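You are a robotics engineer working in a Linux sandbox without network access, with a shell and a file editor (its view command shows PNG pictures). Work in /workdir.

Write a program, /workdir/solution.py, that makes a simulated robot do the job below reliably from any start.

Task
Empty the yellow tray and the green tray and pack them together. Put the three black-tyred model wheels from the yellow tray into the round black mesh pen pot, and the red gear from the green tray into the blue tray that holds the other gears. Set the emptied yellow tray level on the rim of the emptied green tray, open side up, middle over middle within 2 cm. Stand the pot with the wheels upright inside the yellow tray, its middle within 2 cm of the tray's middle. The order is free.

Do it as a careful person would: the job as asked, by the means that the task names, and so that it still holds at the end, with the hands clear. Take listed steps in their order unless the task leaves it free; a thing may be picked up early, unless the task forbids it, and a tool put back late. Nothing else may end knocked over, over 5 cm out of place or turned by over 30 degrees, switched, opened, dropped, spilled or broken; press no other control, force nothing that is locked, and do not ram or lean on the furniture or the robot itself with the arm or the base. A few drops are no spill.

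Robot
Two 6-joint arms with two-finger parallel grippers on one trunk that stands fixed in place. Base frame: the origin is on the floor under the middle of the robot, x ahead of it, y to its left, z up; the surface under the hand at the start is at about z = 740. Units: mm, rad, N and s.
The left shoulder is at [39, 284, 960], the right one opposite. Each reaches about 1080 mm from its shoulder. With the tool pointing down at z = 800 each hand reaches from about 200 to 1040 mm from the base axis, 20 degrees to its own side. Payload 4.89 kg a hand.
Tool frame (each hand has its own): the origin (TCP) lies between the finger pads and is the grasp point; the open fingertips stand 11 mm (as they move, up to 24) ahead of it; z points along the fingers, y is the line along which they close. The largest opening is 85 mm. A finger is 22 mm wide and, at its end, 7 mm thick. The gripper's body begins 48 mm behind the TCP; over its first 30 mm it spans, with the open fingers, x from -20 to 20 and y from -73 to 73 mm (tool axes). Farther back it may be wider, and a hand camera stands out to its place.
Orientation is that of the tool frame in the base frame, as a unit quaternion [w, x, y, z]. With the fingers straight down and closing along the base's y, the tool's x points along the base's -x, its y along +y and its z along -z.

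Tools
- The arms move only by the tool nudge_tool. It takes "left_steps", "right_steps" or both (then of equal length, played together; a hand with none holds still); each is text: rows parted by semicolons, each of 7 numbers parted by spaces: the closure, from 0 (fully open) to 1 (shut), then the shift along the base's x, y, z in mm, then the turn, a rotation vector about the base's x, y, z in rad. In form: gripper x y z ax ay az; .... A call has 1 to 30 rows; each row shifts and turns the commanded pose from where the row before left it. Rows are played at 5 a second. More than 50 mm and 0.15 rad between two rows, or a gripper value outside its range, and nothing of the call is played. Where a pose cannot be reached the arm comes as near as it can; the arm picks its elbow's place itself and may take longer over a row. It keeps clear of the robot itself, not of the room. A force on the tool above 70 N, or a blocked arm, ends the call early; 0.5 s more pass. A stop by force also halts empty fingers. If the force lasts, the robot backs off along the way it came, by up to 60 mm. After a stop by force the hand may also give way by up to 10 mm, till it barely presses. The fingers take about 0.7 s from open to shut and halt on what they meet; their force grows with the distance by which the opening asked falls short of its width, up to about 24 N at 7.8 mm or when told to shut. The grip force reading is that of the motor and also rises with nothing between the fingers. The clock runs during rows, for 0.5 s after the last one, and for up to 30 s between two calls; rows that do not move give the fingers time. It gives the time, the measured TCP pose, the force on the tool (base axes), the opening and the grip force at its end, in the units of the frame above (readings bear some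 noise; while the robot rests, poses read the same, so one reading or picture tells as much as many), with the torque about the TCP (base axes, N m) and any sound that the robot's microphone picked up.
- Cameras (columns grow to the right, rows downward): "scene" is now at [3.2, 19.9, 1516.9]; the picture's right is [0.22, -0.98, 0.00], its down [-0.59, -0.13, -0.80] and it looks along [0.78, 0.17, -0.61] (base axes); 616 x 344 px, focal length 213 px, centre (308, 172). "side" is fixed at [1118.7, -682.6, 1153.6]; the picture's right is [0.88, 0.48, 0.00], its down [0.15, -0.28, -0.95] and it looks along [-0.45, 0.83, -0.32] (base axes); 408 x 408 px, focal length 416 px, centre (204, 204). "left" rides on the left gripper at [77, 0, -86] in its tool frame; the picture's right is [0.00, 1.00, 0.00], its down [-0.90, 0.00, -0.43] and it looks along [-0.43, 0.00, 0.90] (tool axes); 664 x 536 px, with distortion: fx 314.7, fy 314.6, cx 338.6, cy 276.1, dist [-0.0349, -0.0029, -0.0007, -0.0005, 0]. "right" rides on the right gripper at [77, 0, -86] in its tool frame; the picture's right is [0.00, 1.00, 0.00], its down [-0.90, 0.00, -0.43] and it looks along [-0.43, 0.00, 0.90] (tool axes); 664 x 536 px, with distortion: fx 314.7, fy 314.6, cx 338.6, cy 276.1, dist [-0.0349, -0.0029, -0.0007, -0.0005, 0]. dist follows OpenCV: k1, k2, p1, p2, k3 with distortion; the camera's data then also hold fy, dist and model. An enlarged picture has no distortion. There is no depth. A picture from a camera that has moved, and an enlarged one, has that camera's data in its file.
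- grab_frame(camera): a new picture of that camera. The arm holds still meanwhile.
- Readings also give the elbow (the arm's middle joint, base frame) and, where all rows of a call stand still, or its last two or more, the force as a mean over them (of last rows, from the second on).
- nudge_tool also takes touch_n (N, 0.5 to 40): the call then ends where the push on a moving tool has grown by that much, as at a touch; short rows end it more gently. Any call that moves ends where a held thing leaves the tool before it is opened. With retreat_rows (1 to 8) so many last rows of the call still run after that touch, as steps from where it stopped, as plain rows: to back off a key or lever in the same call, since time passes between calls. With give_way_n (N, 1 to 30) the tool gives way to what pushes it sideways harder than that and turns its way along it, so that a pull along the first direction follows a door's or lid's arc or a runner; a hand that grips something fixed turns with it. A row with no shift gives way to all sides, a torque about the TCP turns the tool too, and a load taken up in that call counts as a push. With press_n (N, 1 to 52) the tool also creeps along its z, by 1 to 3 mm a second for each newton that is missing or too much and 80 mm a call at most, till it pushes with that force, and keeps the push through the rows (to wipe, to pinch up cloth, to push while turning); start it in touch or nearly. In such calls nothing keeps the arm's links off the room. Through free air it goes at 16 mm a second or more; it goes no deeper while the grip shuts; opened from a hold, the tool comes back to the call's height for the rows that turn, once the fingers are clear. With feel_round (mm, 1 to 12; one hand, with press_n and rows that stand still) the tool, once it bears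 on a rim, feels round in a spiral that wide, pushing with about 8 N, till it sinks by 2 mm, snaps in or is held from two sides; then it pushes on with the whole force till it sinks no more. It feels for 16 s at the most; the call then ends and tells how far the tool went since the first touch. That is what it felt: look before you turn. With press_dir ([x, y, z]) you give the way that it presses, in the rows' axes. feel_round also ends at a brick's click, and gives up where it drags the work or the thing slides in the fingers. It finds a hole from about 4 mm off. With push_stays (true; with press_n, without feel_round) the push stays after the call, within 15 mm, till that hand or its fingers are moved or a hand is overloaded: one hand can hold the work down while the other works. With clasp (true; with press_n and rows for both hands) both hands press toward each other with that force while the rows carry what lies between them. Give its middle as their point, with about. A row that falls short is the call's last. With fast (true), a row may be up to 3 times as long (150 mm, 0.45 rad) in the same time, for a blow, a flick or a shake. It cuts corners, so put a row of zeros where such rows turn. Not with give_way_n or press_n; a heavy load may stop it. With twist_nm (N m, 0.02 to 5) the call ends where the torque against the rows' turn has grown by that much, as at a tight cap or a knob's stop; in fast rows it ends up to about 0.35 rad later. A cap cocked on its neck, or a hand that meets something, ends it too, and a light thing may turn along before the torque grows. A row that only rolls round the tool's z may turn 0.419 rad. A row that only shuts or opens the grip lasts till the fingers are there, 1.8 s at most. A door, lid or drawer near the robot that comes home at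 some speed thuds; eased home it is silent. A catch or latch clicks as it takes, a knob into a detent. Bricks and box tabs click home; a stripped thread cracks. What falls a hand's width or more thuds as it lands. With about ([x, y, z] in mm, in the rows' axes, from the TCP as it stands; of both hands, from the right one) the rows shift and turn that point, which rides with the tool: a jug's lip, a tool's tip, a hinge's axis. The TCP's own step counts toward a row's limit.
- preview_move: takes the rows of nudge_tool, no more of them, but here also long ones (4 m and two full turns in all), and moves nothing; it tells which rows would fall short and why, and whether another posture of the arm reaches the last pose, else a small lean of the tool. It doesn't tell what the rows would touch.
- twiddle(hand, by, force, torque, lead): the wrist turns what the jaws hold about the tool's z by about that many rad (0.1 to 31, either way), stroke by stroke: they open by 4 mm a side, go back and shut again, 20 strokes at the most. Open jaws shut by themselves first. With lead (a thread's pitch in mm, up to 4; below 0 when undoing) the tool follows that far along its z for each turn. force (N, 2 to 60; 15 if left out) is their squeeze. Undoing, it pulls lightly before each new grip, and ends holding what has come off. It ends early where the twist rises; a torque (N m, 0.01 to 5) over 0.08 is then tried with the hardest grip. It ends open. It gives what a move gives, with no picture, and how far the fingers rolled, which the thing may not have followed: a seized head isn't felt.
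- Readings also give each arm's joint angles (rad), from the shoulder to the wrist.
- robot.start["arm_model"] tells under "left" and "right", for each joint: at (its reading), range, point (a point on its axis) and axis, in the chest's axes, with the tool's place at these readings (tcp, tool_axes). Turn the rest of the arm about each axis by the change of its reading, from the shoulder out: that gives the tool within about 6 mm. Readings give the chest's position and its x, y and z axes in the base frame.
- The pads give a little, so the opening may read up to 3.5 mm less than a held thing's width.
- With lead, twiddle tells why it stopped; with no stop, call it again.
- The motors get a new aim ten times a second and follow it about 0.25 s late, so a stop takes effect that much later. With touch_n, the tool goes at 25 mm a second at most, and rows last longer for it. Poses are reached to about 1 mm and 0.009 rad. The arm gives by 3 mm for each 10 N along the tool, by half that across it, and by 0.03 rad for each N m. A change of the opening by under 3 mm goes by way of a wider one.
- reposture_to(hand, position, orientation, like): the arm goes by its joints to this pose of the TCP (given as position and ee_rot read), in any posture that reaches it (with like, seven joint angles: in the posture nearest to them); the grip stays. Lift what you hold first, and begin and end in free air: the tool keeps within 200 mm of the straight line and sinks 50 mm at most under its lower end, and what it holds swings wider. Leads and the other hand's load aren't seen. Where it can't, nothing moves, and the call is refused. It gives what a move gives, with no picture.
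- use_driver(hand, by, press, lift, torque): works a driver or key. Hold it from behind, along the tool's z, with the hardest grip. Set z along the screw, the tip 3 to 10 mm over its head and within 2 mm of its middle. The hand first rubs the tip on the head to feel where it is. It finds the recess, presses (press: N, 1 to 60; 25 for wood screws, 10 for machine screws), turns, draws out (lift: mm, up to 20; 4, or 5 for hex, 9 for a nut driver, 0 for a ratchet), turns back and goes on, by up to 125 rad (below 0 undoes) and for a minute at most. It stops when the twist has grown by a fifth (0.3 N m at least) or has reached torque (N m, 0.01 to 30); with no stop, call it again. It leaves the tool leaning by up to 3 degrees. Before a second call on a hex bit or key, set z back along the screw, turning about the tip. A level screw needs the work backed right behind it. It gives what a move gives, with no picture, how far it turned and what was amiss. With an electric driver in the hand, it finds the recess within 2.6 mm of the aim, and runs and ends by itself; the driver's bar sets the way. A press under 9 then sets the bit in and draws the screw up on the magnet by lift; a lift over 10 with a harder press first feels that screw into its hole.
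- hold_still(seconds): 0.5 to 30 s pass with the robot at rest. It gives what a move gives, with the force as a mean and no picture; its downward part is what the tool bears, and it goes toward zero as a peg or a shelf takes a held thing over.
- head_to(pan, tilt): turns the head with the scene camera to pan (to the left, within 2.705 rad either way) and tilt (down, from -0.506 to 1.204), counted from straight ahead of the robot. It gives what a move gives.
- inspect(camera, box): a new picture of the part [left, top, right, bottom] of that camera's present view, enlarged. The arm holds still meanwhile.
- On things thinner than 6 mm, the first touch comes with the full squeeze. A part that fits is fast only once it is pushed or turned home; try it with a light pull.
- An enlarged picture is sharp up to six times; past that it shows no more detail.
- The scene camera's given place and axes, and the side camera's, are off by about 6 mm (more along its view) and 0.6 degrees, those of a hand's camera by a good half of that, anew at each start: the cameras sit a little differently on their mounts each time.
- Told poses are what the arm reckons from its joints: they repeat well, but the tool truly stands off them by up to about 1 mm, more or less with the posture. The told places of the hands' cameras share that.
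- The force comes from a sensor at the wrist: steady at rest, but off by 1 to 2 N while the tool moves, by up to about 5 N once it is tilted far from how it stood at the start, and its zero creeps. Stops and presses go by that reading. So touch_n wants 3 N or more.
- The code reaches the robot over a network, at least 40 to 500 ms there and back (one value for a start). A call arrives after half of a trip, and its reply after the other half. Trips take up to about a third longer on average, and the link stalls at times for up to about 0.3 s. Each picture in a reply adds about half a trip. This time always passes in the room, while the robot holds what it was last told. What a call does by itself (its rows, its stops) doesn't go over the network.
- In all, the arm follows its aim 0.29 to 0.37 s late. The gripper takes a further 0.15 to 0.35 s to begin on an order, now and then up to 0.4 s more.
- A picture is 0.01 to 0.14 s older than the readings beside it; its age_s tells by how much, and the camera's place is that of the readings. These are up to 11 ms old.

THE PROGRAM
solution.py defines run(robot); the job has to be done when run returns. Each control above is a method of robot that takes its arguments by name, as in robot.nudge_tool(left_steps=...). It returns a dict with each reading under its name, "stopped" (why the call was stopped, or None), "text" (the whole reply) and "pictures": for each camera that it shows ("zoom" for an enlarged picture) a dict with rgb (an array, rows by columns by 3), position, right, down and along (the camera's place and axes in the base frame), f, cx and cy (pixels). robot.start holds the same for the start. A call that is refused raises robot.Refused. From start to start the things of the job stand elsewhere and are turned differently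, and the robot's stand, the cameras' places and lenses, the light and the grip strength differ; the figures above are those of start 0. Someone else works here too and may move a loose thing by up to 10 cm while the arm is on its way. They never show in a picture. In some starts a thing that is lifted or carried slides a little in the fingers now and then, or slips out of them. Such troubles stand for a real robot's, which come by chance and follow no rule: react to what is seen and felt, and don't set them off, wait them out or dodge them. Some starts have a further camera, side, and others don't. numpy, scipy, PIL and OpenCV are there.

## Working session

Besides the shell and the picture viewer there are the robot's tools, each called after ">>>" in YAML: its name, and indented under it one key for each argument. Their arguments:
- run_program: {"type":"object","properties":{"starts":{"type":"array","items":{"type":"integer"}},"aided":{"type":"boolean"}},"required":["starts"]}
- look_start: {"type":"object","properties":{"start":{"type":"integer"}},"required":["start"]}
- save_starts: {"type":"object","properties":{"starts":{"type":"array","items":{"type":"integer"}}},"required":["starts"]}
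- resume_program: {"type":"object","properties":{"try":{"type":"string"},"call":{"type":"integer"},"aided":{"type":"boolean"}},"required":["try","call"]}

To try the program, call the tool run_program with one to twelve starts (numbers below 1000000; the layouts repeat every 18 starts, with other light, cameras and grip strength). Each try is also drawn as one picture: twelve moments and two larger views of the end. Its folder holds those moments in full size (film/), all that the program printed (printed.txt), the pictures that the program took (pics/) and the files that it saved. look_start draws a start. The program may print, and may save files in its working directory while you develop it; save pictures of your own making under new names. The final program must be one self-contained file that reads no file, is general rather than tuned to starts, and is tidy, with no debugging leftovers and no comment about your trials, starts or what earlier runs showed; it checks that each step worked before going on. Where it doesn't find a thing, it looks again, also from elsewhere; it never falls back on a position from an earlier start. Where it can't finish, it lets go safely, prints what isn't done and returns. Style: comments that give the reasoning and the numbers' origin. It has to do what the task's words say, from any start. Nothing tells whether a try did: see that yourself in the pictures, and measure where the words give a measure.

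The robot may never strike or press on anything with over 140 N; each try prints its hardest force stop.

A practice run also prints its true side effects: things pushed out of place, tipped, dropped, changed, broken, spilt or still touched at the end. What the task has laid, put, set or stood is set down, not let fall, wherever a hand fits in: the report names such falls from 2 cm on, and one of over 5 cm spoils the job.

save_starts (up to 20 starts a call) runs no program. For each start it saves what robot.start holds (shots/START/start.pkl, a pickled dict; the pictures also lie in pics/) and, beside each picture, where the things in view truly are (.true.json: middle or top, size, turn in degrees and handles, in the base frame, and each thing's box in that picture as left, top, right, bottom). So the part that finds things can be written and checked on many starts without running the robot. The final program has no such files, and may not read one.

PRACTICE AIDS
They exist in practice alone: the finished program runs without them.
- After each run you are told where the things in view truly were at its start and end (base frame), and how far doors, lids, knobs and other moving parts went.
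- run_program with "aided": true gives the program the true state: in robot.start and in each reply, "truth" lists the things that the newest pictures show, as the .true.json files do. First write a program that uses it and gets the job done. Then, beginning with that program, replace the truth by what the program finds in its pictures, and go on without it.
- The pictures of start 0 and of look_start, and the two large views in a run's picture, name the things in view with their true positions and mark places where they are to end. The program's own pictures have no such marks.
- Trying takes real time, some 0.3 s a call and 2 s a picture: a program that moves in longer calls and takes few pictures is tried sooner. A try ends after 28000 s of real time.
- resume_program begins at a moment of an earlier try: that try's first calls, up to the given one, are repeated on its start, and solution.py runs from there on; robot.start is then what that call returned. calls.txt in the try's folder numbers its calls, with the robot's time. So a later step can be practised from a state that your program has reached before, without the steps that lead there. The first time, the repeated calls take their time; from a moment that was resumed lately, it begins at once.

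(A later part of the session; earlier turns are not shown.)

View /workdir/dev/m0.png

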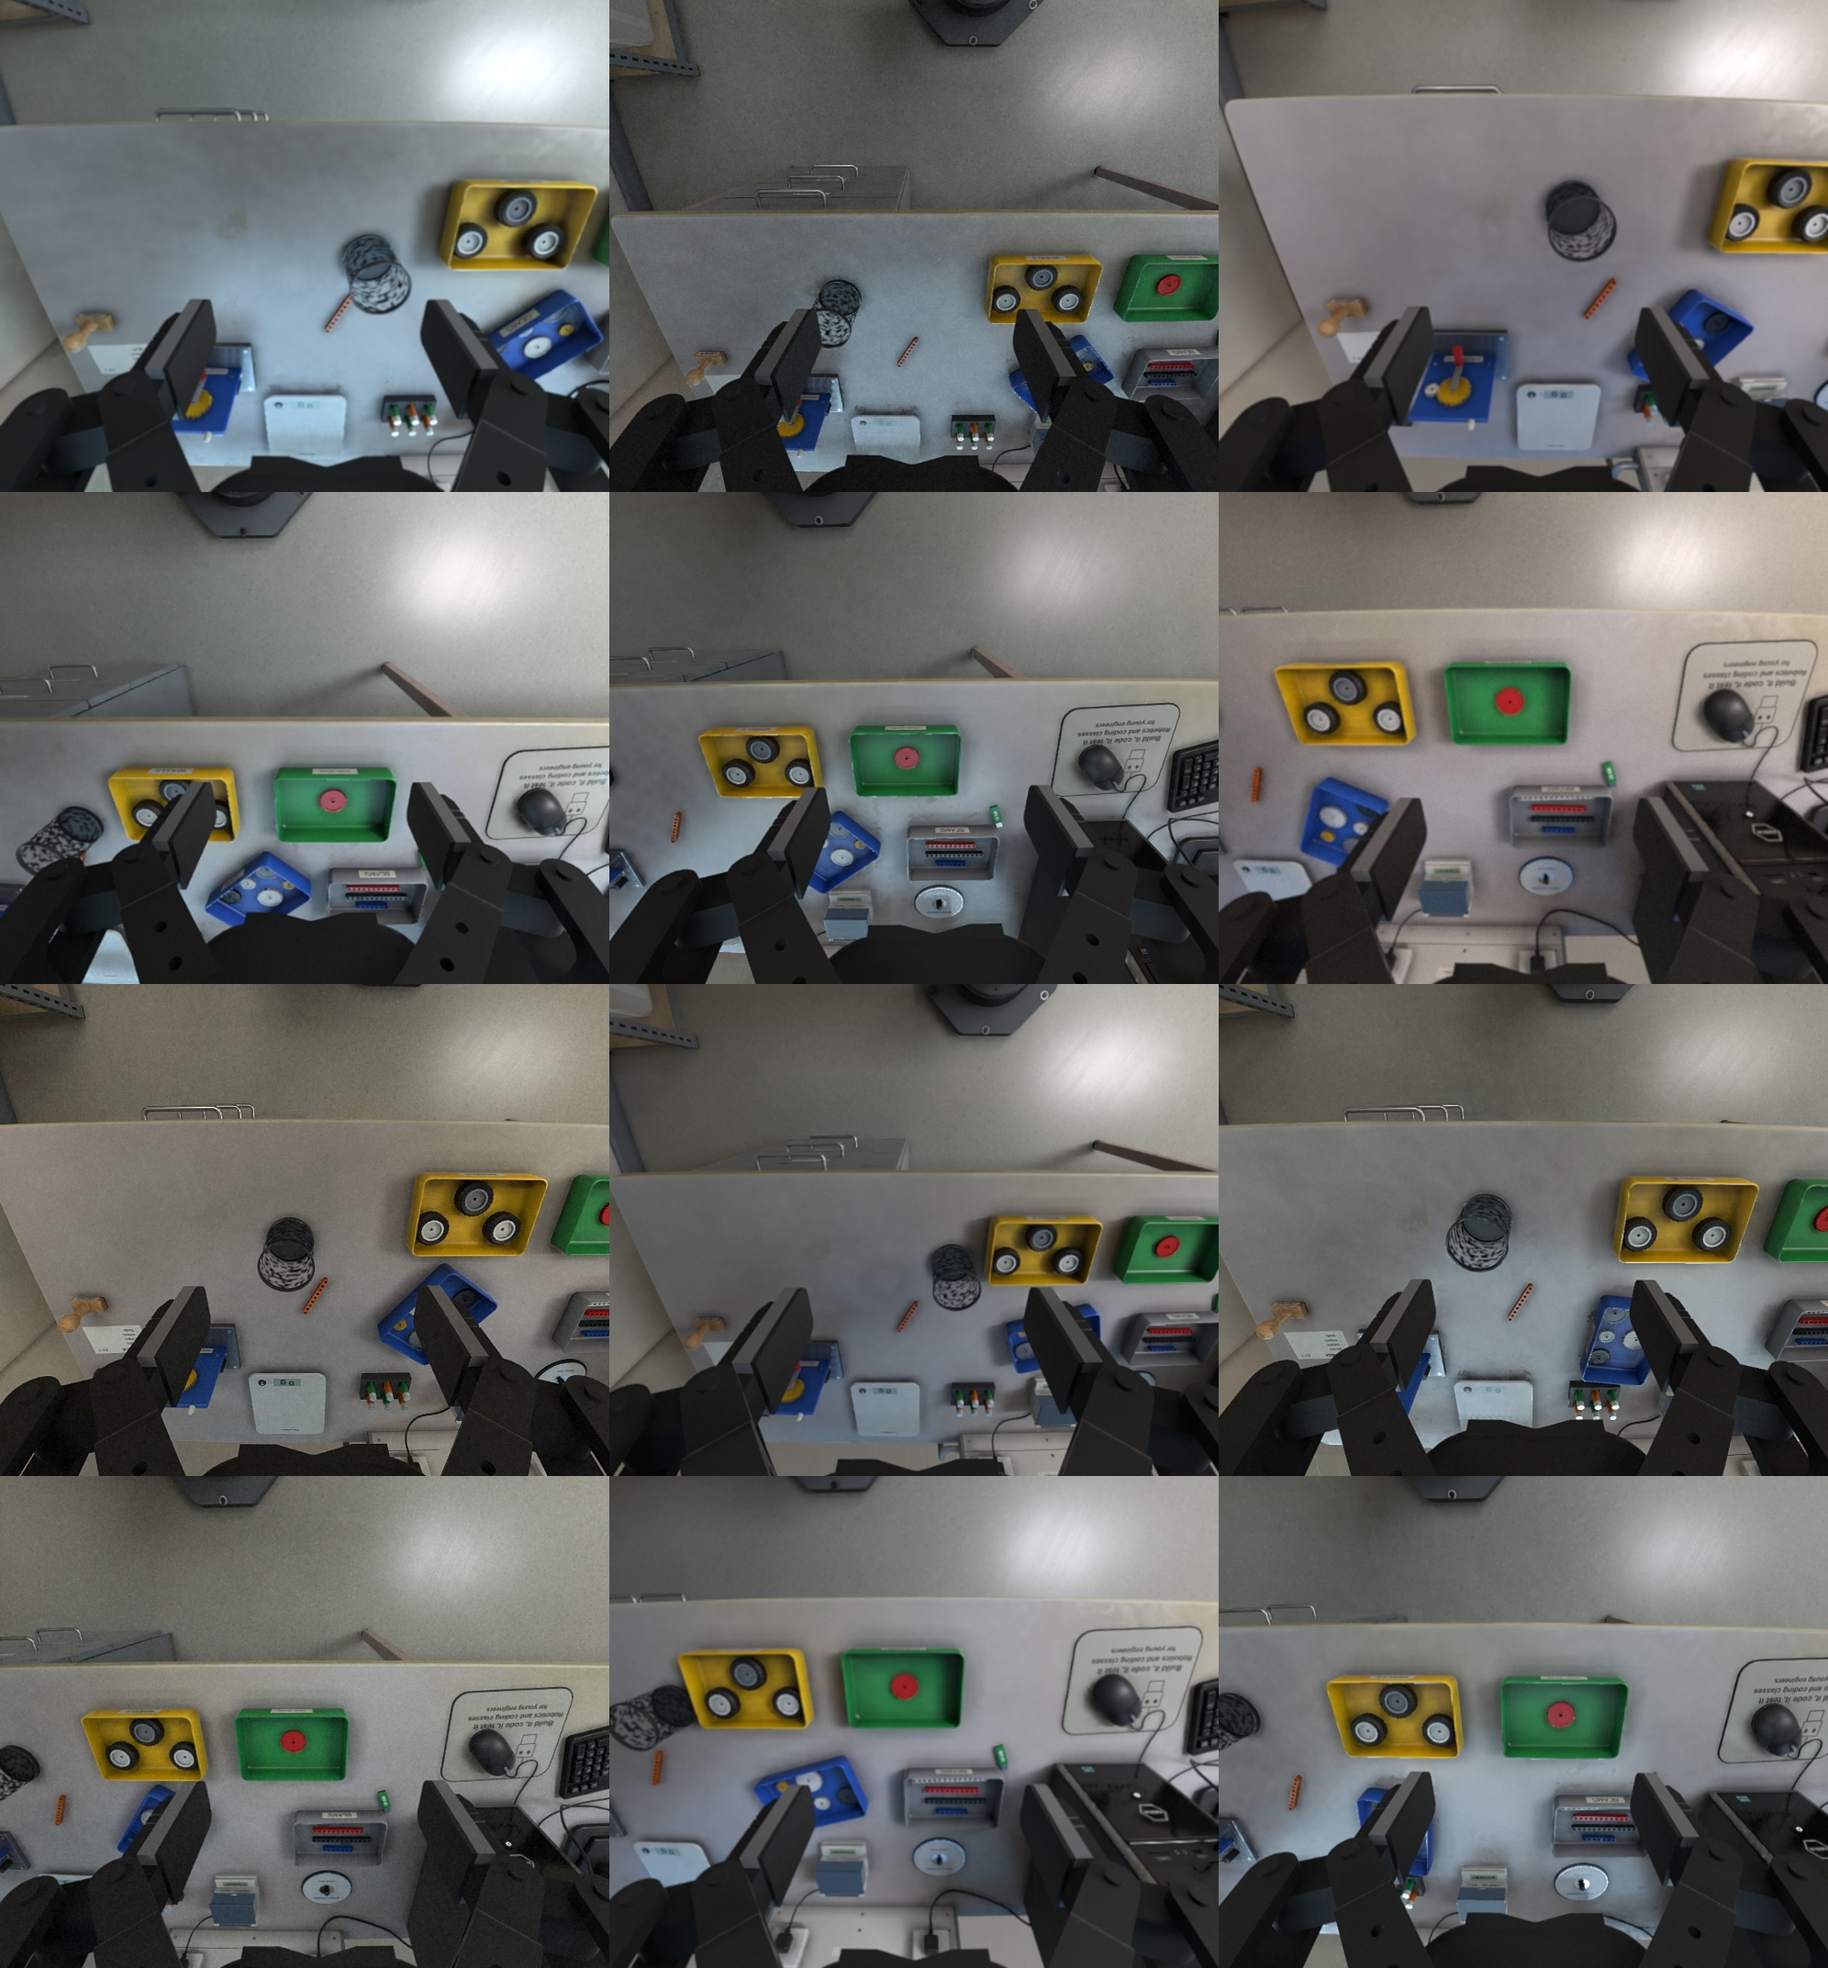

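```bash
cd /workdir; cat > dev/base.py <<'E'
import numpy as np, math, pickle
from scipy.spatial.transform import Rotation as Rot
def quatR(q): return Rot.from_quat([q[1],q[2],q[3],q[0]]).as_matrix()
DOWN=np.diag([-1.,1,-1])
def Rz(a): return Rot.from_rotvec([0,0,a]).as_matrix()
def Ry(a): return Rot.from_rotvec([0,a,0]).as_matrix()
def Rx(a): return Rot.from_rotvec([a,0,0]).as_matrix()
class B:
    def __init__(s,robot):
        s.r=robot; s.last=robot.start; s.g={'left':0,'right':0}
    def pos(s,h): return np.array(s.last[h+'_position'],float)
    def R(s,h): return quatR(s.last[h+'_ee_rot'])
    def rows(s,h,p=None,R=None,g=None,step=45,astep=0.14,n=1):
        if g is not None: s.g[h]=g
        d=np.zeros(3) if p is None else np.array(p,float)-s.pos(h)
        a=np.zeros(3) if R is None else Rot.from_matrix(R@s.R(h).T).as_rotvec()
        n=max(n,math.ceil(np.linalg.norm(d)/step),math.ceil(np.linalg.norm(a)/astep))
        return ['%.4f %.2f %.2f %.2f %.5f %.5f %.5f'%(s.g[h],*(d/n),*(a/n))]*n
    def go(s,h,p=None,R=None,g=None,step=45,astep=0.14,n=1,**kw):
        rows=s.rows(h,p,R,g,step,astep,n)
        for i in range(0,len(rows),30):
            s.last=s.r.nudge_tool(**{h+'_steps':';'.join(rows[i:i+30])},**kw)
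            if s.last['stopped']: break
        l=s.last
        print('t %.1f'%l['t'],h,l[h+'_position'],l[h+'_ee_rot'],'F',l[h+'_force'],'T',l[h+'_wrist_torque'],'w',l[h+'_grip_width'],l[h+'_finger_force'],l['stopped'],list(l.get('pictures',{})))
        return l
E
cat dev/base.py > solution.py; cat >> solution.py <<'E'
def run(robot):
    b=B(robot)
    r=b.go('right',[700,-10,900],DOWN)
    print(r['text'])
    r=robot.grab_frame(camera='right'); print(r['text'], r.keys())
    r=robot.inspect(camera='right',box=[230,230,450,410]); print(r['text'], {k:(v.shape if k=='rgb' else v) for k,v in r['pictures']['zoom'].items()})
    b.go('right',[790,-217,930],DOWN)
    robot.grab_frame(camera='right')
    robot.inspect(camera='right',box=[220,200,460,420])
    for g in [0.1,0.2,0.3,0.35,0.5,0.7,0.9,1.0,0.34]:
        b.go('right',g=g)
    robot.grab_frame(camera='right')
    # look at the right hand from the left one
    b.go('right',[650,-100,1000],Rz(math.pi/2)@DOWN)
    b.go('left',[650,150,1050],Rx(-math.pi/2+0.0)@Rz(math.pi/2)@DOWN)
    robot.grab_frame(camera='left')
    robot.grab_frame(camera='side')
E
```

```text
(no output)
```

>>> run_program:
  starts: [0]
  aided: true

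```text
start 0: the program ran to its end; ended at 25 s after 20 calls; force stops 0; side effects: none; picture: runs/002_start0/film.png
truly, at the start (base frame, mm): model wheel middle [766.0, 50.0, 755.0], turned -52.0 degrees; pen pot middle [802.0, -217.0, 789.0], turned -161.0 degrees; model wheel middle [714.0, -10.0, 755.0], turned -58.0 degrees; model wheel middle [766.0, -70.0, 755.0], turned -62.0 degrees; thirty-six-tooth gear middle [740.0, 250.0, 747.0], turned -90.0 degrees; gears tray top [968.0, 105.0, 743.0], turned -45.0 degrees; wheels tray middle [740.0, -10.0, 760.0], turned -90.0 degrees; spare gears tray middle [740.0, 250.0, 760.0], turned -90.0 degrees; wheels tray top [740.0, -10.0, 743.0], turned -90.0 degrees; nine-hole beam middle [910.0, -260.0, 745.0], turned -28.0 degrees
truly, at the end (base frame, mm): model wheel middle [766.0, 50.0, 755.0], turned -52.0 degrees; pen pot middle [802.0, -217.0, 789.0], turned -161.0 degrees; model wheel middle [714.0, -10.0, 755.0], turned -58.0 degrees; model wheel middle [766.0, -70.0, 755.0], turned -62.0 degrees; thirty-six-tooth gear middle [740.0, 250.0, 747.0], turned -90.0 degrees; gears tray top [968.0, 105.0, 743.0], turned -45.0 degrees; wheels tray middle [740.0, -10.0, 760.0], turned -90.0 degrees; spare gears tray middle [740.0, 250.0, 760.0], turned -90.0 degrees; wheels tray top [740.0, -10.0, 743.0], turned -90.0 degrees; forty-tooth gear middle [905.0, 126.0, 747.0], turned -81.0 degrees; nine-hole beam middle [910.0, -260.0, 745.0], turned -28.0 degrees; twenty-tooth gear middle [948.0, 168.0, 747.0], turned -66.0 degrees; twenty-four-tooth gear middle [947.0, 84.0, 747.0], turned -5.0 degrees; gears tray middle [968.0, 105.0, 760.0], turned -45.0 degrees; thirty-six-tooth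 gear middle [988.0, 42.0, 747.0], turned -33.0 degrees; fifteen-hole beam middle [928.0, 334.0, 749.0], turned -88.0 degrees
truly, parts that move: generator crank turns from 0 (shut) to 360 (open) degrees: -0 at the start, -0 to -0 on the way, -0 at the end; generator pinion turns from 0 (shut) to 360 (open) degrees: 0 at the start, 0 to 0 on the way, 0 at the end
eft_force: [-0.1, 0.0, 0.1]
left_wrist_torque: [0.0, 0.0, 0.0]
left_grip_width: 85.3
left_finger_force: 0.0
left_joint angles: [0.152, 0.002, 0.0, 1.782, 1.784, 1.571, 0.152]
left_elbow: [60.2, 412.9, 1385.1]
right_position: [700.3, -9.2, 900.0]
right_ee_rot: [0.0, 0.0, 1.0, -0.001]
right_force: [0.3, 0.2, 0.3]
right_wrist_torque: [-0.03, 0.03, 0.01]
right_grip_width: 85.3
right_finger_force: 0.2
right_joint angles: [0.394, 0.724, 0.0, 1.201, 1.923, 1.573, 0.394]
right_elbow: [317.1, -305.0, 1278.0]
right joints allow a turn about the tool's z of: [2.618, -3.316]
chest position: [0.1, 0.1, 959.9]
chest axes: [[1.0, 0.0001, 0.0], [-0.0001, 1.0, -0.0001], [0.0, 0.0001, 1.0]]
head pan, tilt: [0.22, 0.649]
taken dict_keys(['stopped', 'text', 'taken', 'truth', 'pictures'])
2.95 times; it has an f, cx and cy of its own {'position': array([623.3,  -7.8, 985.9]), 'right': array([ 0.001 ,  1.    , -0.0019]), 'down': array([ 9.021e-01, -2.000e-04,  4.315e-01]), 'along': array([ 0.4315, -0.0022, -0.9021]), 'f': 927.7, 'cx': 327.5, 'cy': 136.4, 'age_s': 0.051, 'rgb': (536, 664, 3)}
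t 4.5 right [789.0, -217.3, 930.3] [0.0, 0.0, 1.0, 0.001] F [-0.1, 0.4, -0.4] T [-0.08, -0.01, -0.01] w 85.3 0.0 None []
t 6.1 right [789.0, -217.3, 930.4] [0.0, 0.0, 1.0, 0.0] F [0.0, 0.8, 0.0] T [-0.11, 0.0, -0.01] w 77.0 0.0 None []
t 7.4 right [789.0, -217.3, 930.4] [0.0, 0.0, 1.0, 0.0] F [0.2, 0.5, 0.3] T [-0.09, 0.03, 0.0] w 68.0 0.0 None []
t 8.8 right [789.0, -217.3, 930.4] [0.0, 0.0, 1.0, 0.0] F [-0.1, 0.6, 0.1] T [-0.09, -0.01, 0.0] w 60.1 0.0 None []
t 10.1 right [789.0, -217.3, 930.4] [0.0, 0.0, 1.0, 0.0] F [0.1, 0.7, 0.1] T [-0.1, 0.02, 0.0] w 55.1 0.0 None []
t 11.5 right [789.0, -217.3, 930.4] [0.0, 0.0, 1.0, 0.0] F [0.0, 0.8, 0.0] T [-0.12, 0.01, 0.0] w 42.1 0.0 None []
t 13.0 right [789.0, -217.3, 930.4] [0.0, 0.0, 1.0, 0.0] F [0.3, 0.5, 0.1] T [-0.07, 0.04, -0.01] w 25.2 0.2 None []
t 14.4 right [789.0, -217.2, 930.4] [0.0, 0.0, 1.0, 0.0] F [0.1, 0.4, 0.2] T [-0.06, 0.02, -0.01] w 8.3 0.1 None []
t 15.6 right [789.0, -217.3, 930.3] [0.0, 0.0, 1.0, 0.0] F [0.1, 0.4, -0.1] T [-0.06, 0.02, -0.01] w 0.0 17.0 None []
t 17.1 right [789.0, -217.2, 930.4] [0.0, 0.0, 1.0, 0.0] F [0.2, 0.4, 0.0] T [-0.06, 0.03, -0.01] w 56.2 0.1 None []
t 20.4 right [650.4, -99.4, 999.8] [0.001, 0.708, -0.706, -0.002] F [0.5, -0.5, 0.1] T [0.06, 0.06, 0.0] w 56.2 0.0 None []
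t 24.4 left [650.2, 149.9, 1049.8] [0.499, 0.5, -0.499, 0.501] F [-0.6, -4.1, -1.6] T [-0.22, -0.02, 0.11] w 85.3 0.1 None []
```

```bash
cd /workdir; ls runs/002_start0 runs/002_start0/pics; cat runs/002_start0/calls.txt | cut -c1-200| head -30
```

```text
runs/002_start0:
calls.txt
film
film.png
pics
printed.txt
solution.py

runs/002_start0/pics:
000_left.json
000_left.png
000_right.json
000_right.png
000_scene.json
000_scene.png
000_side.json
000_side.png
002_right.json
002_right.png
003_zoom.json
003_zoom.png
005_right.json
005_right.png
006_zoom.json
006_zoom.png
019_right.json
019_right.png
023_left.json
023_left.png
024_side.json
024_side.png
1 2.4 s nudge_tool
2 2.4 s grab_frame
3 2.5 s inspect
4 4.5 s nudge_tool
5 4.6 s grab_frame
6 4.7 s inspect
7 6.1 s nudge_tool
8 7.4 s nudge_tool
9 8.8 s nudge_tool
10 10.1 s nudge_tool
11 11.5 s nudge_tool
12 13.0 s nudge_tool
13 14.4 s nudge_tool
14 15.6 s nudge_tool
15 17.1 s nudge_tool
16 17.2 s grab_frame
17 20.4 s nudge_tool
18 24.4 s nudge_tool
19 24.5 s grab_frame
20 24.6 s grab_frame
```

```bash
cd /workdir; cat > dev/mos.py <<'E'
import sys
from PIL import Image
# usage: mos.py out cols scale files...
out,cols,sc=sys.argv[1],int(sys.argv[2]),float(sys.argv[3]); fs=sys.argv[4:]
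ims=[Image.open(f).convert('RGB') for f in fs]
w=int(max(i.width for i in ims)*sc);h=int(max(i.height for i in ims)*sc)
W=Image.new('RGB',(w*cols,h*((len(ims)+cols-1)//cols)))
for k,i in enumerate(ims):
    W.paste(i.resize((int(i.width*sc),int(i.height*sc)),Image.LANCZOS),((k%cols)*w,(k//cols)*h))
W.save(out)
E
cd runs/002_start0/pics; python3 /workdir/dev/mos.py /workdir/dev/m.png 3 1 002_right.png 003_zoom.png 005_right.png 006_zoom.png 019_right.png 023_left.png
```

```text
(no output)
```

View /workdir/dev/m.png

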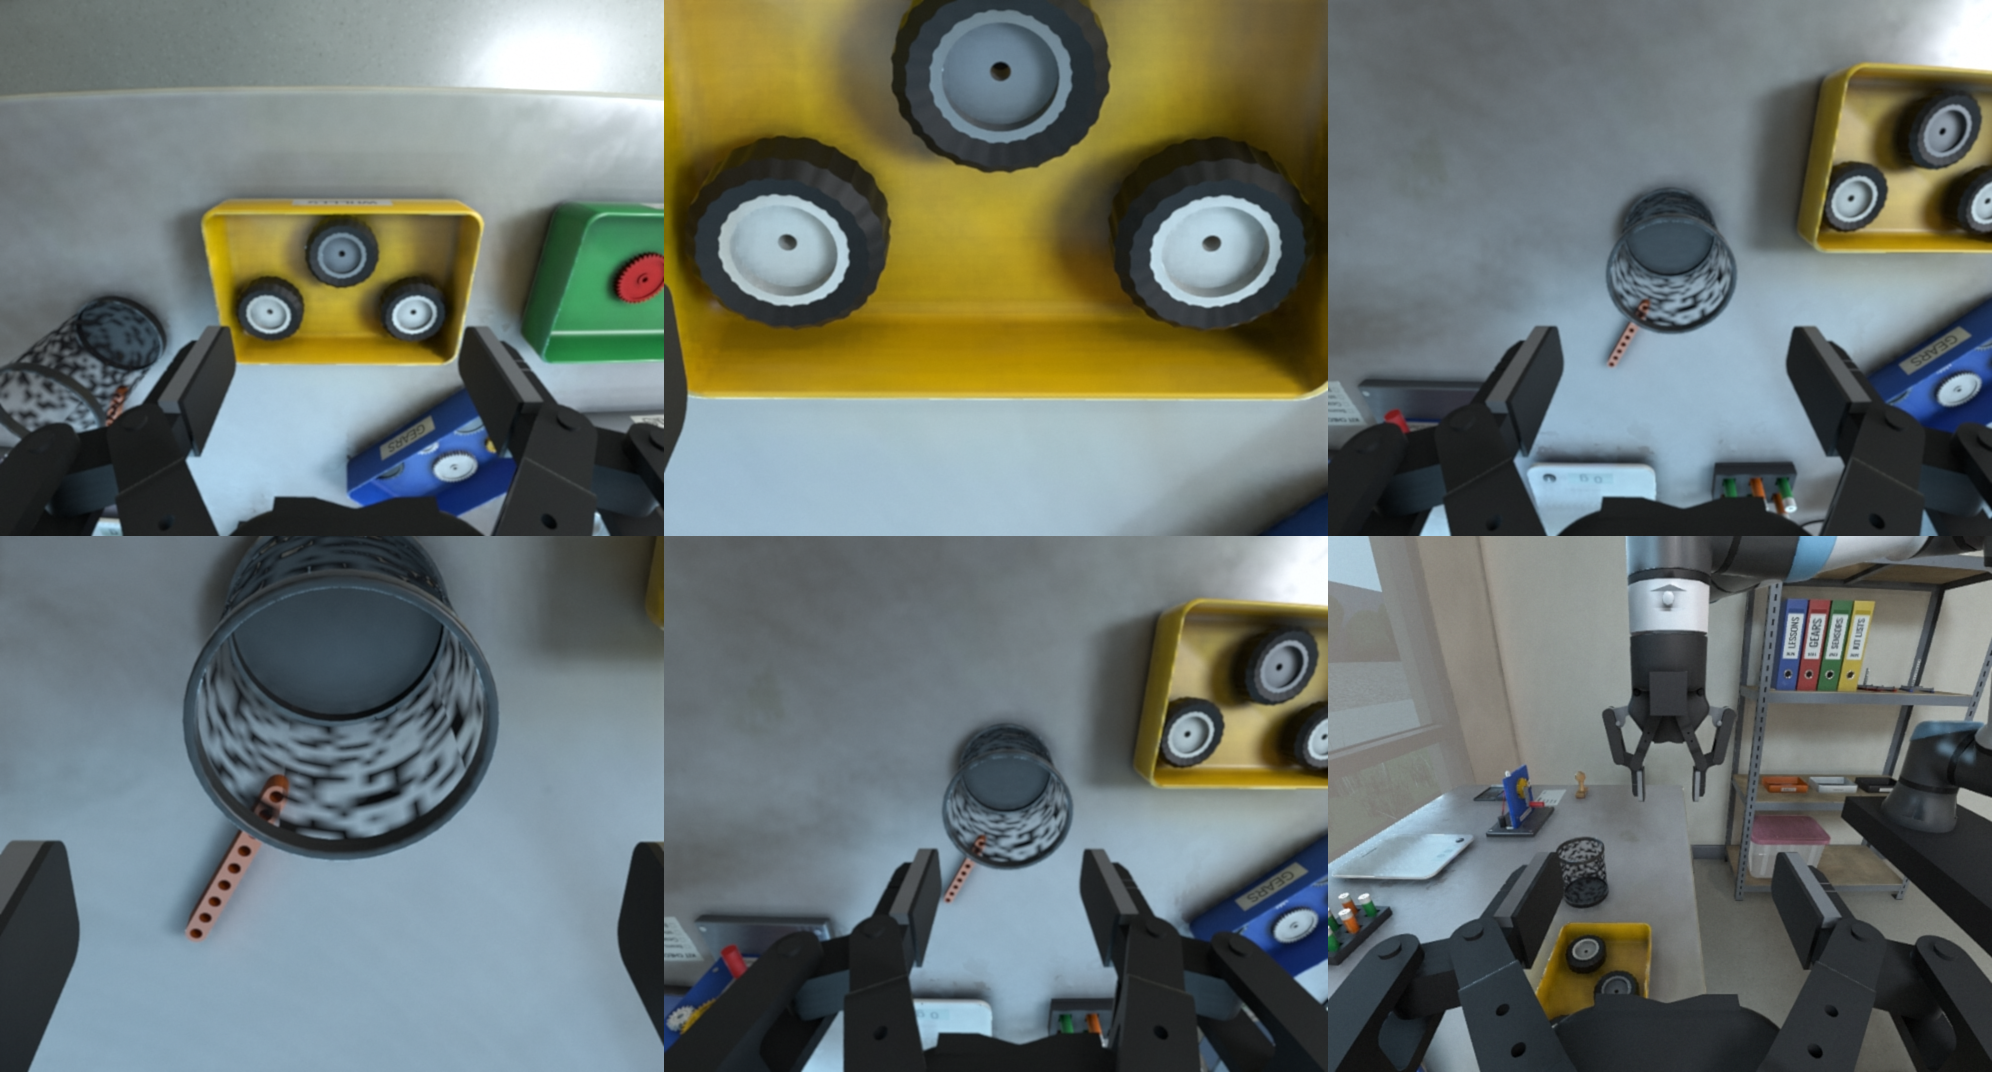

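```bash
cd /workdir; cat dev/base.py > solution.py; cat >> solution.py <<'E'
def tr(robot,name):
    r=robot.grab_frame(camera='side')
    print([ (t['name'],t.get('centre'),t.get('tilt')) for t in r['truth']['things'] if t['name'] in name] if isinstance(r['truth'],dict) else [ (t['name'],t.get('centre'),t.get('tilt')) for t in r['truth'] if t['name'] in name])
def run(robot):
    b=B(robot)
    b.go('right',[650,-100,1000],Rz(math.pi/2)@DOWN,g=0.34)
    b.go('left',[650,150,1050],Rx(-math.pi/2+0.0)@Rz(math.pi/2)@DOWN)
    robot.inspect(camera='left',box=[260,150,420,280])
    b.go('right',g=0.74)
    robot.inspect(camera='left',box=[260,150,420,280])
    b.go('right',None,DOWN,g=0.34)
    robot.inspect(camera='left',box=[260,150,420,280])
    b.go('left',[520,300,1100],DOWN)
    # wheel 1: probe the hub recess with shut fingers
    b.go('right',[714,-10,820],DOWN,g=1)
    b.go('right',[714,-10,760],DOWN,g=1,touch_n=3,step=5)
    b.go('right',[714,-10,820],DOWN,g=1)
    b.go('right',[714,-10+25,820],DOWN,g=1)
    b.go('right',[714,-10+25,760],DOWN,g=1,touch_n=3,step=5)
    b.go('right',[714,-10+25,820],DOWN,g=1)
    b.go('right',[714,-10,820],DOWN,g=0.15)
    b.go('right',[714,-10,775],DOWN)
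    b.go('right',g=1)
    b.go('right',[714,-10,900],DOWN)
    robot.grab_frame(camera='right')
    tr(robot,['model wheel'])
    b.go('right',[802,-217,900],DOWN)
    b.go('right',[802,-217,875],DOWN)
    robot.grab_frame(camera='right')
    b.go('right',[802,-217,800],DOWN,touch_n=4,step=5)
    robot.grab_frame(camera='right')
    tr(robot,['model wheel','pen pot'])
    b.go('right',g=0.3)
    b.last=robot.hold_still(seconds=1); print(b.last['text'])
    tr(robot,['model wheel','pen pot'])
    b.go('right',g=0.5)
    b.go('right',[802,-217,930],DOWN)
    robot.grab_frame(camera='right')
    tr(robot,['model wheel','pen pot'])
E
```

```text
(no output)
```

>>> run_program:
  starts: [0]
  aided: true

```text
start 0: the program ran to its end; ended at 47 s after 33 calls; force stops 0; side effects: wheel is still touched; picture: runs/003_start0/film.png
truly, at the start (base frame, mm): model wheel middle [766.0, 50.0, 755.0], turned -52.0 degrees; pen pot middle [802.0, -217.0, 789.0], turned -161.0 degrees; model wheel middle [714.0, -10.0, 755.0], turned -58.0 degrees; model wheel middle [766.0, -70.0, 755.0], turned -62.0 degrees; thirty-six-tooth gear middle [740.0, 250.0, 747.0], turned -90.0 degrees; gears tray top [968.0, 105.0, 743.0], turned -45.0 degrees; wheels tray middle [740.0, -10.0, 760.0], turned -90.0 degrees; spare gears tray middle [740.0, 250.0, 760.0], turned -90.0 degrees; wheels tray top [740.0, -10.0, 743.0], turned -90.0 degrees; nine-hole beam middle [910.0, -260.0, 745.0], turned -28.0 degrees
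truly, at the end (base frame, mm): model wheel middle [766.0, 50.0, 755.0], turned -52.0 degrees; pen pot middle [802.0, -217.0, 789.0], turned -162.0 degrees; model wheel middle [803.0, -217.0, 902.0], turned -60.0 degrees; model wheel middle [766.0, -70.0, 755.0], turned -63.0 degrees; thirty-six-tooth gear middle [740.0, 250.0, 747.0], turned -90.0 degrees; gears tray top [968.0, 105.0, 743.0], turned -45.0 degrees; wheels tray middle [740.0, -9.0, 760.0], turned -90.0 degrees; spare gears tray middle [740.0, 250.0, 760.0], turned -90.0 degrees; wheels tray top [740.0, -9.0, 743.0], turned -90.0 degrees; nine-hole beam middle [910.0, -260.0, 745.0], turned -28.0 degrees; thirty-six-tooth gear middle [988.0, 42.0, 747.0], turned -33.0 degrees; generator crank middle [1013.0, -500.0, 823.0], turned to -0.0 degrees (shut 0.0, open 360.0); twenty-four-tooth gear middle [947.0, 84.0, 747.0], turned -5.0 degrees; rechargeable battery middle [1142.0, -136.0, 769.0], turned -150.0 degrees; rechargeable battery middle [1142.0, -100.0, 769.0], turned -65.0 degrees; generator pinion middle [1023.0, -535.0, 840.0], turned to 0.0 degrees (shut 0.0, open 360.0)
truly, parts that move: generator crank turns from 0 (shut) to 360 (open) degrees: -0 at the start, -0 to -0 on the way, -0 at the end; generator pinion turns from 0 (shut) to 360 (open) degrees: 0 at the start, 0 to 0 on the way, 0 at the end
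, -0.004] F [0.4, 0.5, 0.7] T [-0.08, 0.04, 0.0] w 55.4 23.7 None []
t 31.5 right [714.6, -10.4, 899.5] [0.0, 0.0, 1.0, 0.001] F [-0.1, -0.1, -0.5] T [0.0, -0.01, -0.02] w 55.4 23.4 None []
[('model wheel', [766.0, 50.0, 755.0], 0), ('model wheel', [715.0, -10.0, 879.0], 1), ('model wheel', [766.0, -70.0, 755.0], 0)]
t 33.4 right [802.4, -216.5, 899.8] [0.0, 0.0, 1.0, 0.001] F [0.2, 0.7, -0.1] T [-0.12, 0.03, -0.01] w 55.4 24.2 None []
t 34.4 right [801.8, -216.6, 876.0] [0.0, 0.0, 1.0, 0.001] F [0.0, 0.1, 0.1] T [-0.02, 0.02, 0.0] w 55.4 23.1 None []
t 36.5 right [801.4, -216.9, 852.3] [0.0, 0.0, 1.0, 0.001] F [0.1, 0.1, 2.1] T [-0.03, 0.02, 0.0] w 55.4 24.2 stopped in row 7 (right hand): the force on the tool changed by as much as was asked; the commanded pose now lies on the row's line, as far along as the tool got []
[('model wheel', [766.0, 50.0, 755.0], 0), ('pen pot', [802.0, -217.0, 789.0], 0), ('model wheel', [802.0, -217.0, 832.0], 1), ('model wheel', [766.0, -70.0, 755.0], 0)]
t 42.4 right [801.4, -216.9, 851.9] [0.0, 0.0, 1.0, 0.001] F [-0.2, 0.1, 0.8] T [-0.04, -0.03, 0.0] w 59.0 0.1 None []
t: 44.0
left_position: [520.0, 299.5, 1100.7]
left_ee_rot: [0.0, 0.0, 1.0, 0.0]
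left_force: [-0.2, -0.1, 0.2]
left_mean force: [0.09, -0.06, 0.04]
left_wrist_torque: [0.0, -0.02, 0.01]
left_grip_width: 85.3
left_finger_force: 0.1
left_joint angles: [-0.03, -0.079, 0.0, 1.754, 1.676, 1.571, -0.03]
left_elbow: [26.9, 412.1, 1384.0]
right_position: [801.4, -216.9, 851.9]
right_ee_rot: [0.0, 0.0, 1.0, 0.001]
right_force: [-0.1, 0.3, 0.9]
right_mean force: [-0.19, 0.21, 0.75]
right_wrist_torque: [-0.05, -0.01, 0.0]
right_grip_width: 59.0
right_finger_force: 0.1
right_joint angles: [0.093, 0.789, 0.0, 1.218, 2.005, 1.569, 0.091]
right_elbow: [360.1, -385.1, 1258.9]
chest position: [0.1, 0.0, 959.9]
chest axes: [[1.0, 0.0, 0.0], [0.0, 1.0, 0.0], [0.0, 0.0, 1.0]]
head pan, tilt: [0.22, 0.649]
[('model wheel', [766.0, 50.0, 755.0], 0), ('pen pot', [802.0, -217.0, 789.0], 0), ('model wheel', [802.0, -217.0, 826.0], 0), ('model wheel', [766.0, -70.0, 755.0], 0)]
t 46.1 right [801.4, -216.9, 852.4] [0.0, 0.0, 1.0, 0.001] F [0.4, -0.7, 0.8] T [0.04, 0.07, 0.0] w 55.4 23.0 None []
t 47.3 right [802.0, -216.8, 929.2] [-0.001, 0.0, 1.0, 0.001] F [0.5, -0.2, -0.3] T [0.02, 0.07, -0.01] w 55.4 22.3 None []
[('model wheel', [766.0, 50.0, 755.0], 0), ('pen pot', [802.0, -217.0, 789.0], 0), ('model wheel', [803.0, -217.0, 902.0], 0), ('model wheel', [766.0, -70.0, 755.0], 0)]
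```

```bash
cd /workdir/runs/003_start0; head -17 printed.txt | cut -c1-200; ls pics/*.png; cd pics; python3 /workdir/dev/mos.py /workdir/dev/m.png 3 1 *zoom.png $(ls *right.png | tail -4 | head -3)
```

```text
t 3.2 right [649.9, -100.7, 1000.3] [0.003, 0.707, -0.707, 0.0] F [0.0, 0.2, 0.3] T [-0.03, 0.0, -0.01] w 56.5 0.0 None []
t 7.1 left [649.9, 149.7, 1049.2] [0.5, 0.5, -0.5, 0.5] F [-0.1, -4.3, -1.6] T [-0.23, -0.01, 0.06] w 85.3 0.1 None []
t 8.6 right [649.9, -100.5, 1000.2] [0.002, 0.707, -0.707, 0.0] F [0.5, 0.4, 0.2] T [-0.07, 0.07, 0.0] w 22.3 0.2 None []
t 11.8 right [650.0, -100.5, 1000.3] [0.0, 0.0, 1.0, -0.002] F [0.1, 0.5, 0.5] T [-0.08, 0.01, 0.0] w 56.5 0.0 None []
t 15.8 left [519.7, 299.6, 1100.8] [0.0, 0.001, 1.0, 0.0] F [0.5, 0.0, -0.3] T [0.01, 0.06, 0.0] w 85.3 0.1 None []
t 17.6 right [713.9, -9.4, 820.9] [0.002, 0.0, 1.0, 0.0] F [0.2, 0.4, -0.1] T [-0.07, 0.02, 0.0] w 0.0 17.7 None []
t 19.9 right [714.0, -10.5, 790.1] [0.003, 0.0, 1.0, 0.001] F [0.0, 0.2, 1.5] T [-0.06, 0.06, 0.0] w 0.0 14.1 stopped in row 9 (right hand): the force on the tool changed by as much as was asked; the 
t 20.9 right [713.9, -10.5, 819.7] [-0.002, 0.0, 1.0, 0.0] F [0.6, 0.0, -0.2] T [-0.01, 0.1, -0.01] w 0.0 17.3 None []
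t 21.8 right [714.4, 14.8, 820.0] [-0.002, 0.0, 1.0, 0.0] F [-0.1, -0.1, -0.1] T [0.0, -0.03, 0.01] w 0.0 17.4 None []
t 24.2 right [714.0, 15.3, 789.9] [-0.002, 0.0, 1.0, 0.0] F [0.4, -0.1, 1.2] T [-0.04, 0.04, 0.0] w 0.0 17.9 stopped in row 9 (right hand): the force on the tool changed by as much as was asked; the c
t 25.1 right [714.0, 14.9, 820.0] [0.003, 0.0, 1.0, 0.001] F [-0.6, 0.2, 0.1] T [-0.04, -0.08, -0.01] w 0.0 16.9 None []
t 26.8 right [714.2, -10.4, 819.7] [-0.001, 0.0, 1.0, 0.001] F [0.3, 0.4, 0.4] T [-0.06, 0.06, 0.0] w 72.4 0.0 None []
t 27.7 right [713.6, -9.4, 775.5] [-0.001, 0.0, 1.0, -0.004] F [0.8, 0.8, 0.4] T [-0.11, 0.09, 0.0] w 72.4 0.0 None []
t 30.0 right [713.5, -9.5, 775.5] [0.0, 0.0, 1.0, -0.004] F [0.4, 0.5, 0.7] T [-0.08, 0.04, 0.0] w 55.4 23.7 None []
t 31.5 right [714.6, -10.4, 899.5] [0.0, 0.0, 1.0, 0.001] F [-0.1, -0.1, -0.5] T [0.0, -0.01, -0.02] w 55.4 23.4 None []
[('model wheel', [766.0, 50.0, 755.0], 0), ('model wheel', [715.0, -10.0, 879.0], 1), ('model wheel', [766.0, -70.0, 755.0], 0)]
t 33.4 right [802.4, -216.5, 899.8] [0.0, 0.0, 1.0, 0.001] F [0.2, 0.7, -0.1] T [-0.12, 0.03, -0.01] w 55.4 24.2 None []
pics/000_left.png
pics/000_right.png
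pics/000_scene.png
pics/000_side.png
pics/004_zoom.png
pics/006_zoom.png
pics/008_zoom.png
pics/023_right.png
pics/024_side.png
pics/028_right.png
pics/030_right.png
pics/031_side.png
pics/035_side.png
pics/038_right.png
pics/039_side.png
```

View /workdir/dev/m.png

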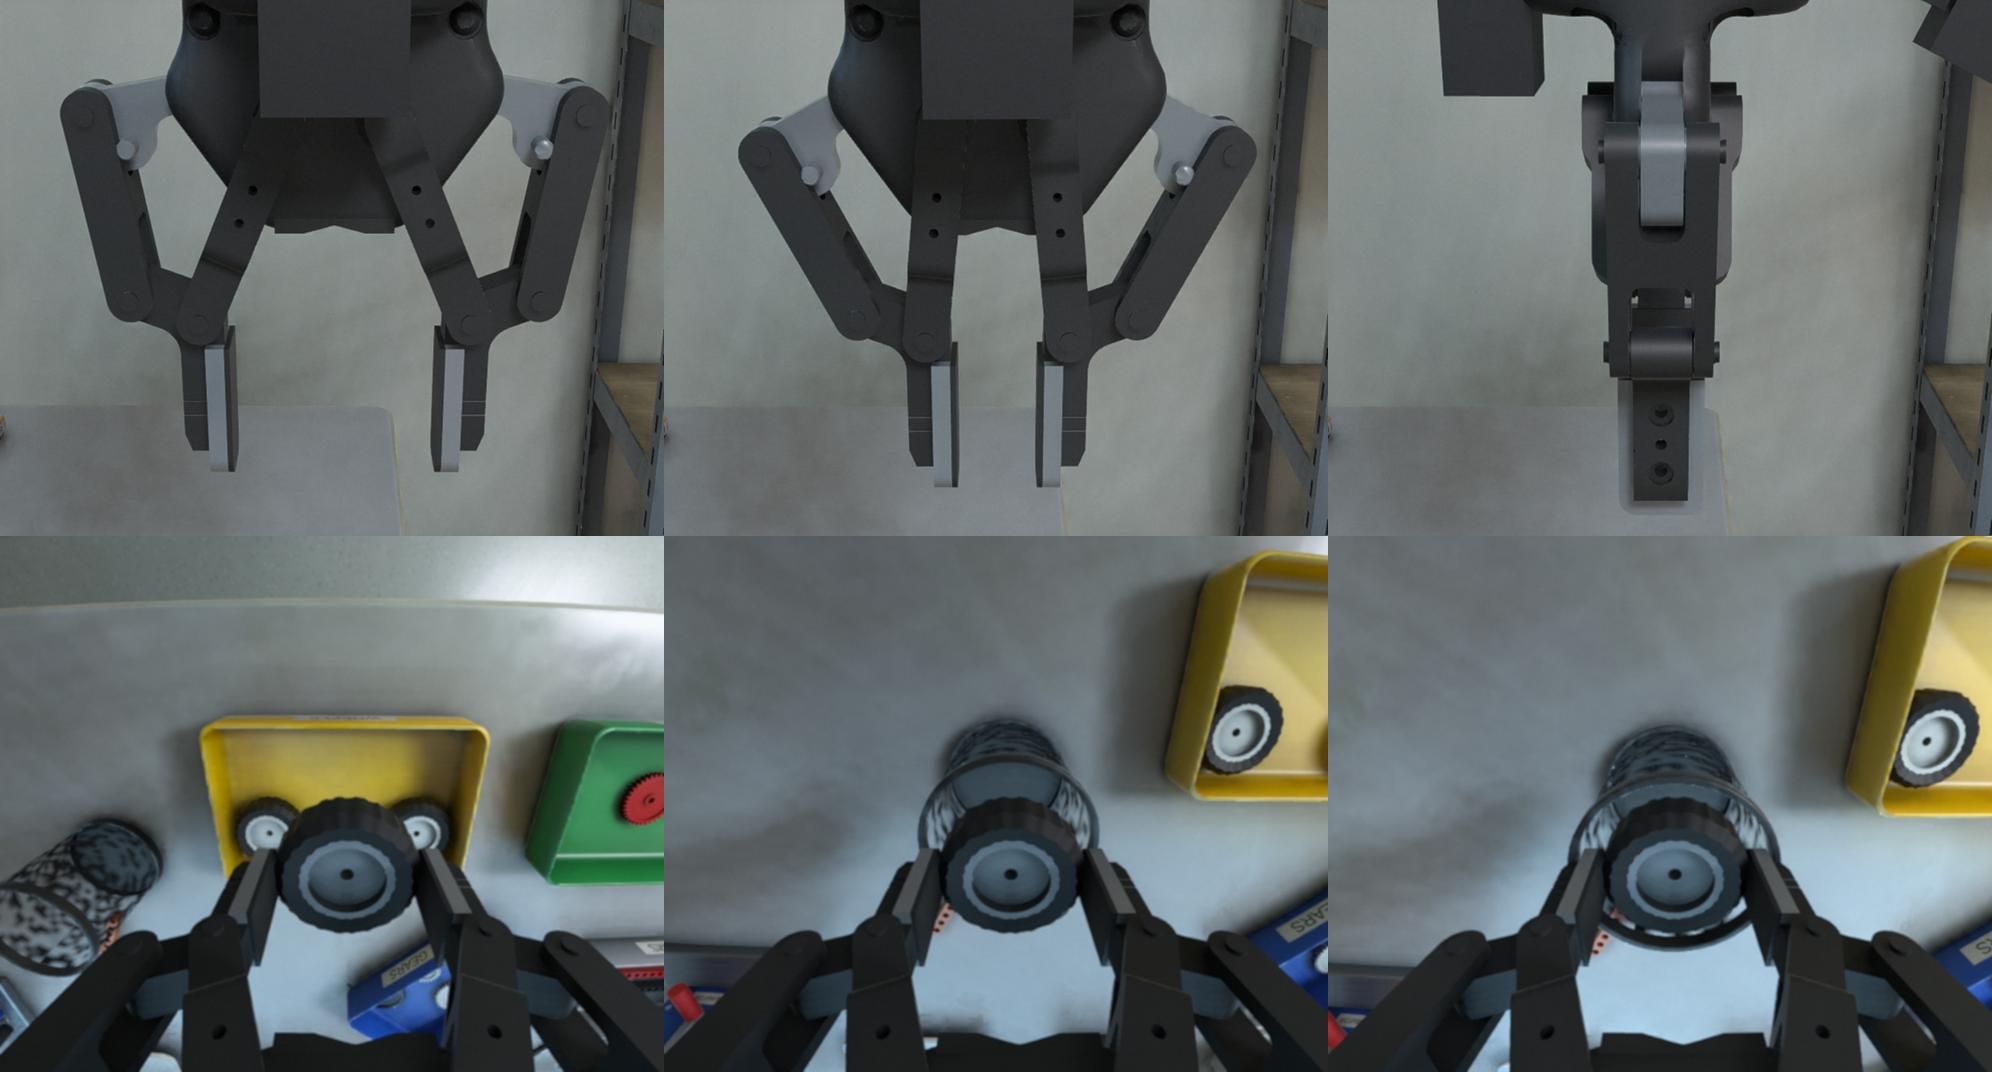

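```bash
cd /workdir; cat >> dev/base.py <<'E'
def tr(robot,name,cam='side'):
    r=robot.grab_frame(camera=cam)
    T=r['truth']['things'] if isinstance(r['truth'],dict) else r['truth']
    o=[ (t['name'],t.get('centre'),t.get('tilt'),t.get('yaw')) for t in T if t['name'] in name and 'centre' in t]
    print('   TRUE',o); return o
E
cat dev/base.py > solution.py; cat >> solution.py <<'E'
def run(robot):
    b=B(robot)
    for w,R in [([714,-10],DOWN),([766,-70],Rz(1.2)@DOWN),([766,50],Rz(-1.2)@DOWN)]:
        b.go('right',w+[900],R,g=0.15)
        b.go('right',w+[777],R)
        b.go('right',g=1)
        b.go('right',w+[900],R)
        b.go('right',[802,-217,900],DOWN)
        b.go('right',[802,-217,862],DOWN)
        r=b.go('right',g=0.2)
        if 'sound' in r['text']: print(r['text'])
        b.go('right',[802,-217,930],DOWN)
        tr(robot,['model wheel','pen pot'],'right')
    b.go('right',[700,-300,1000],DOWN)
E
```

```text
(no output)
```

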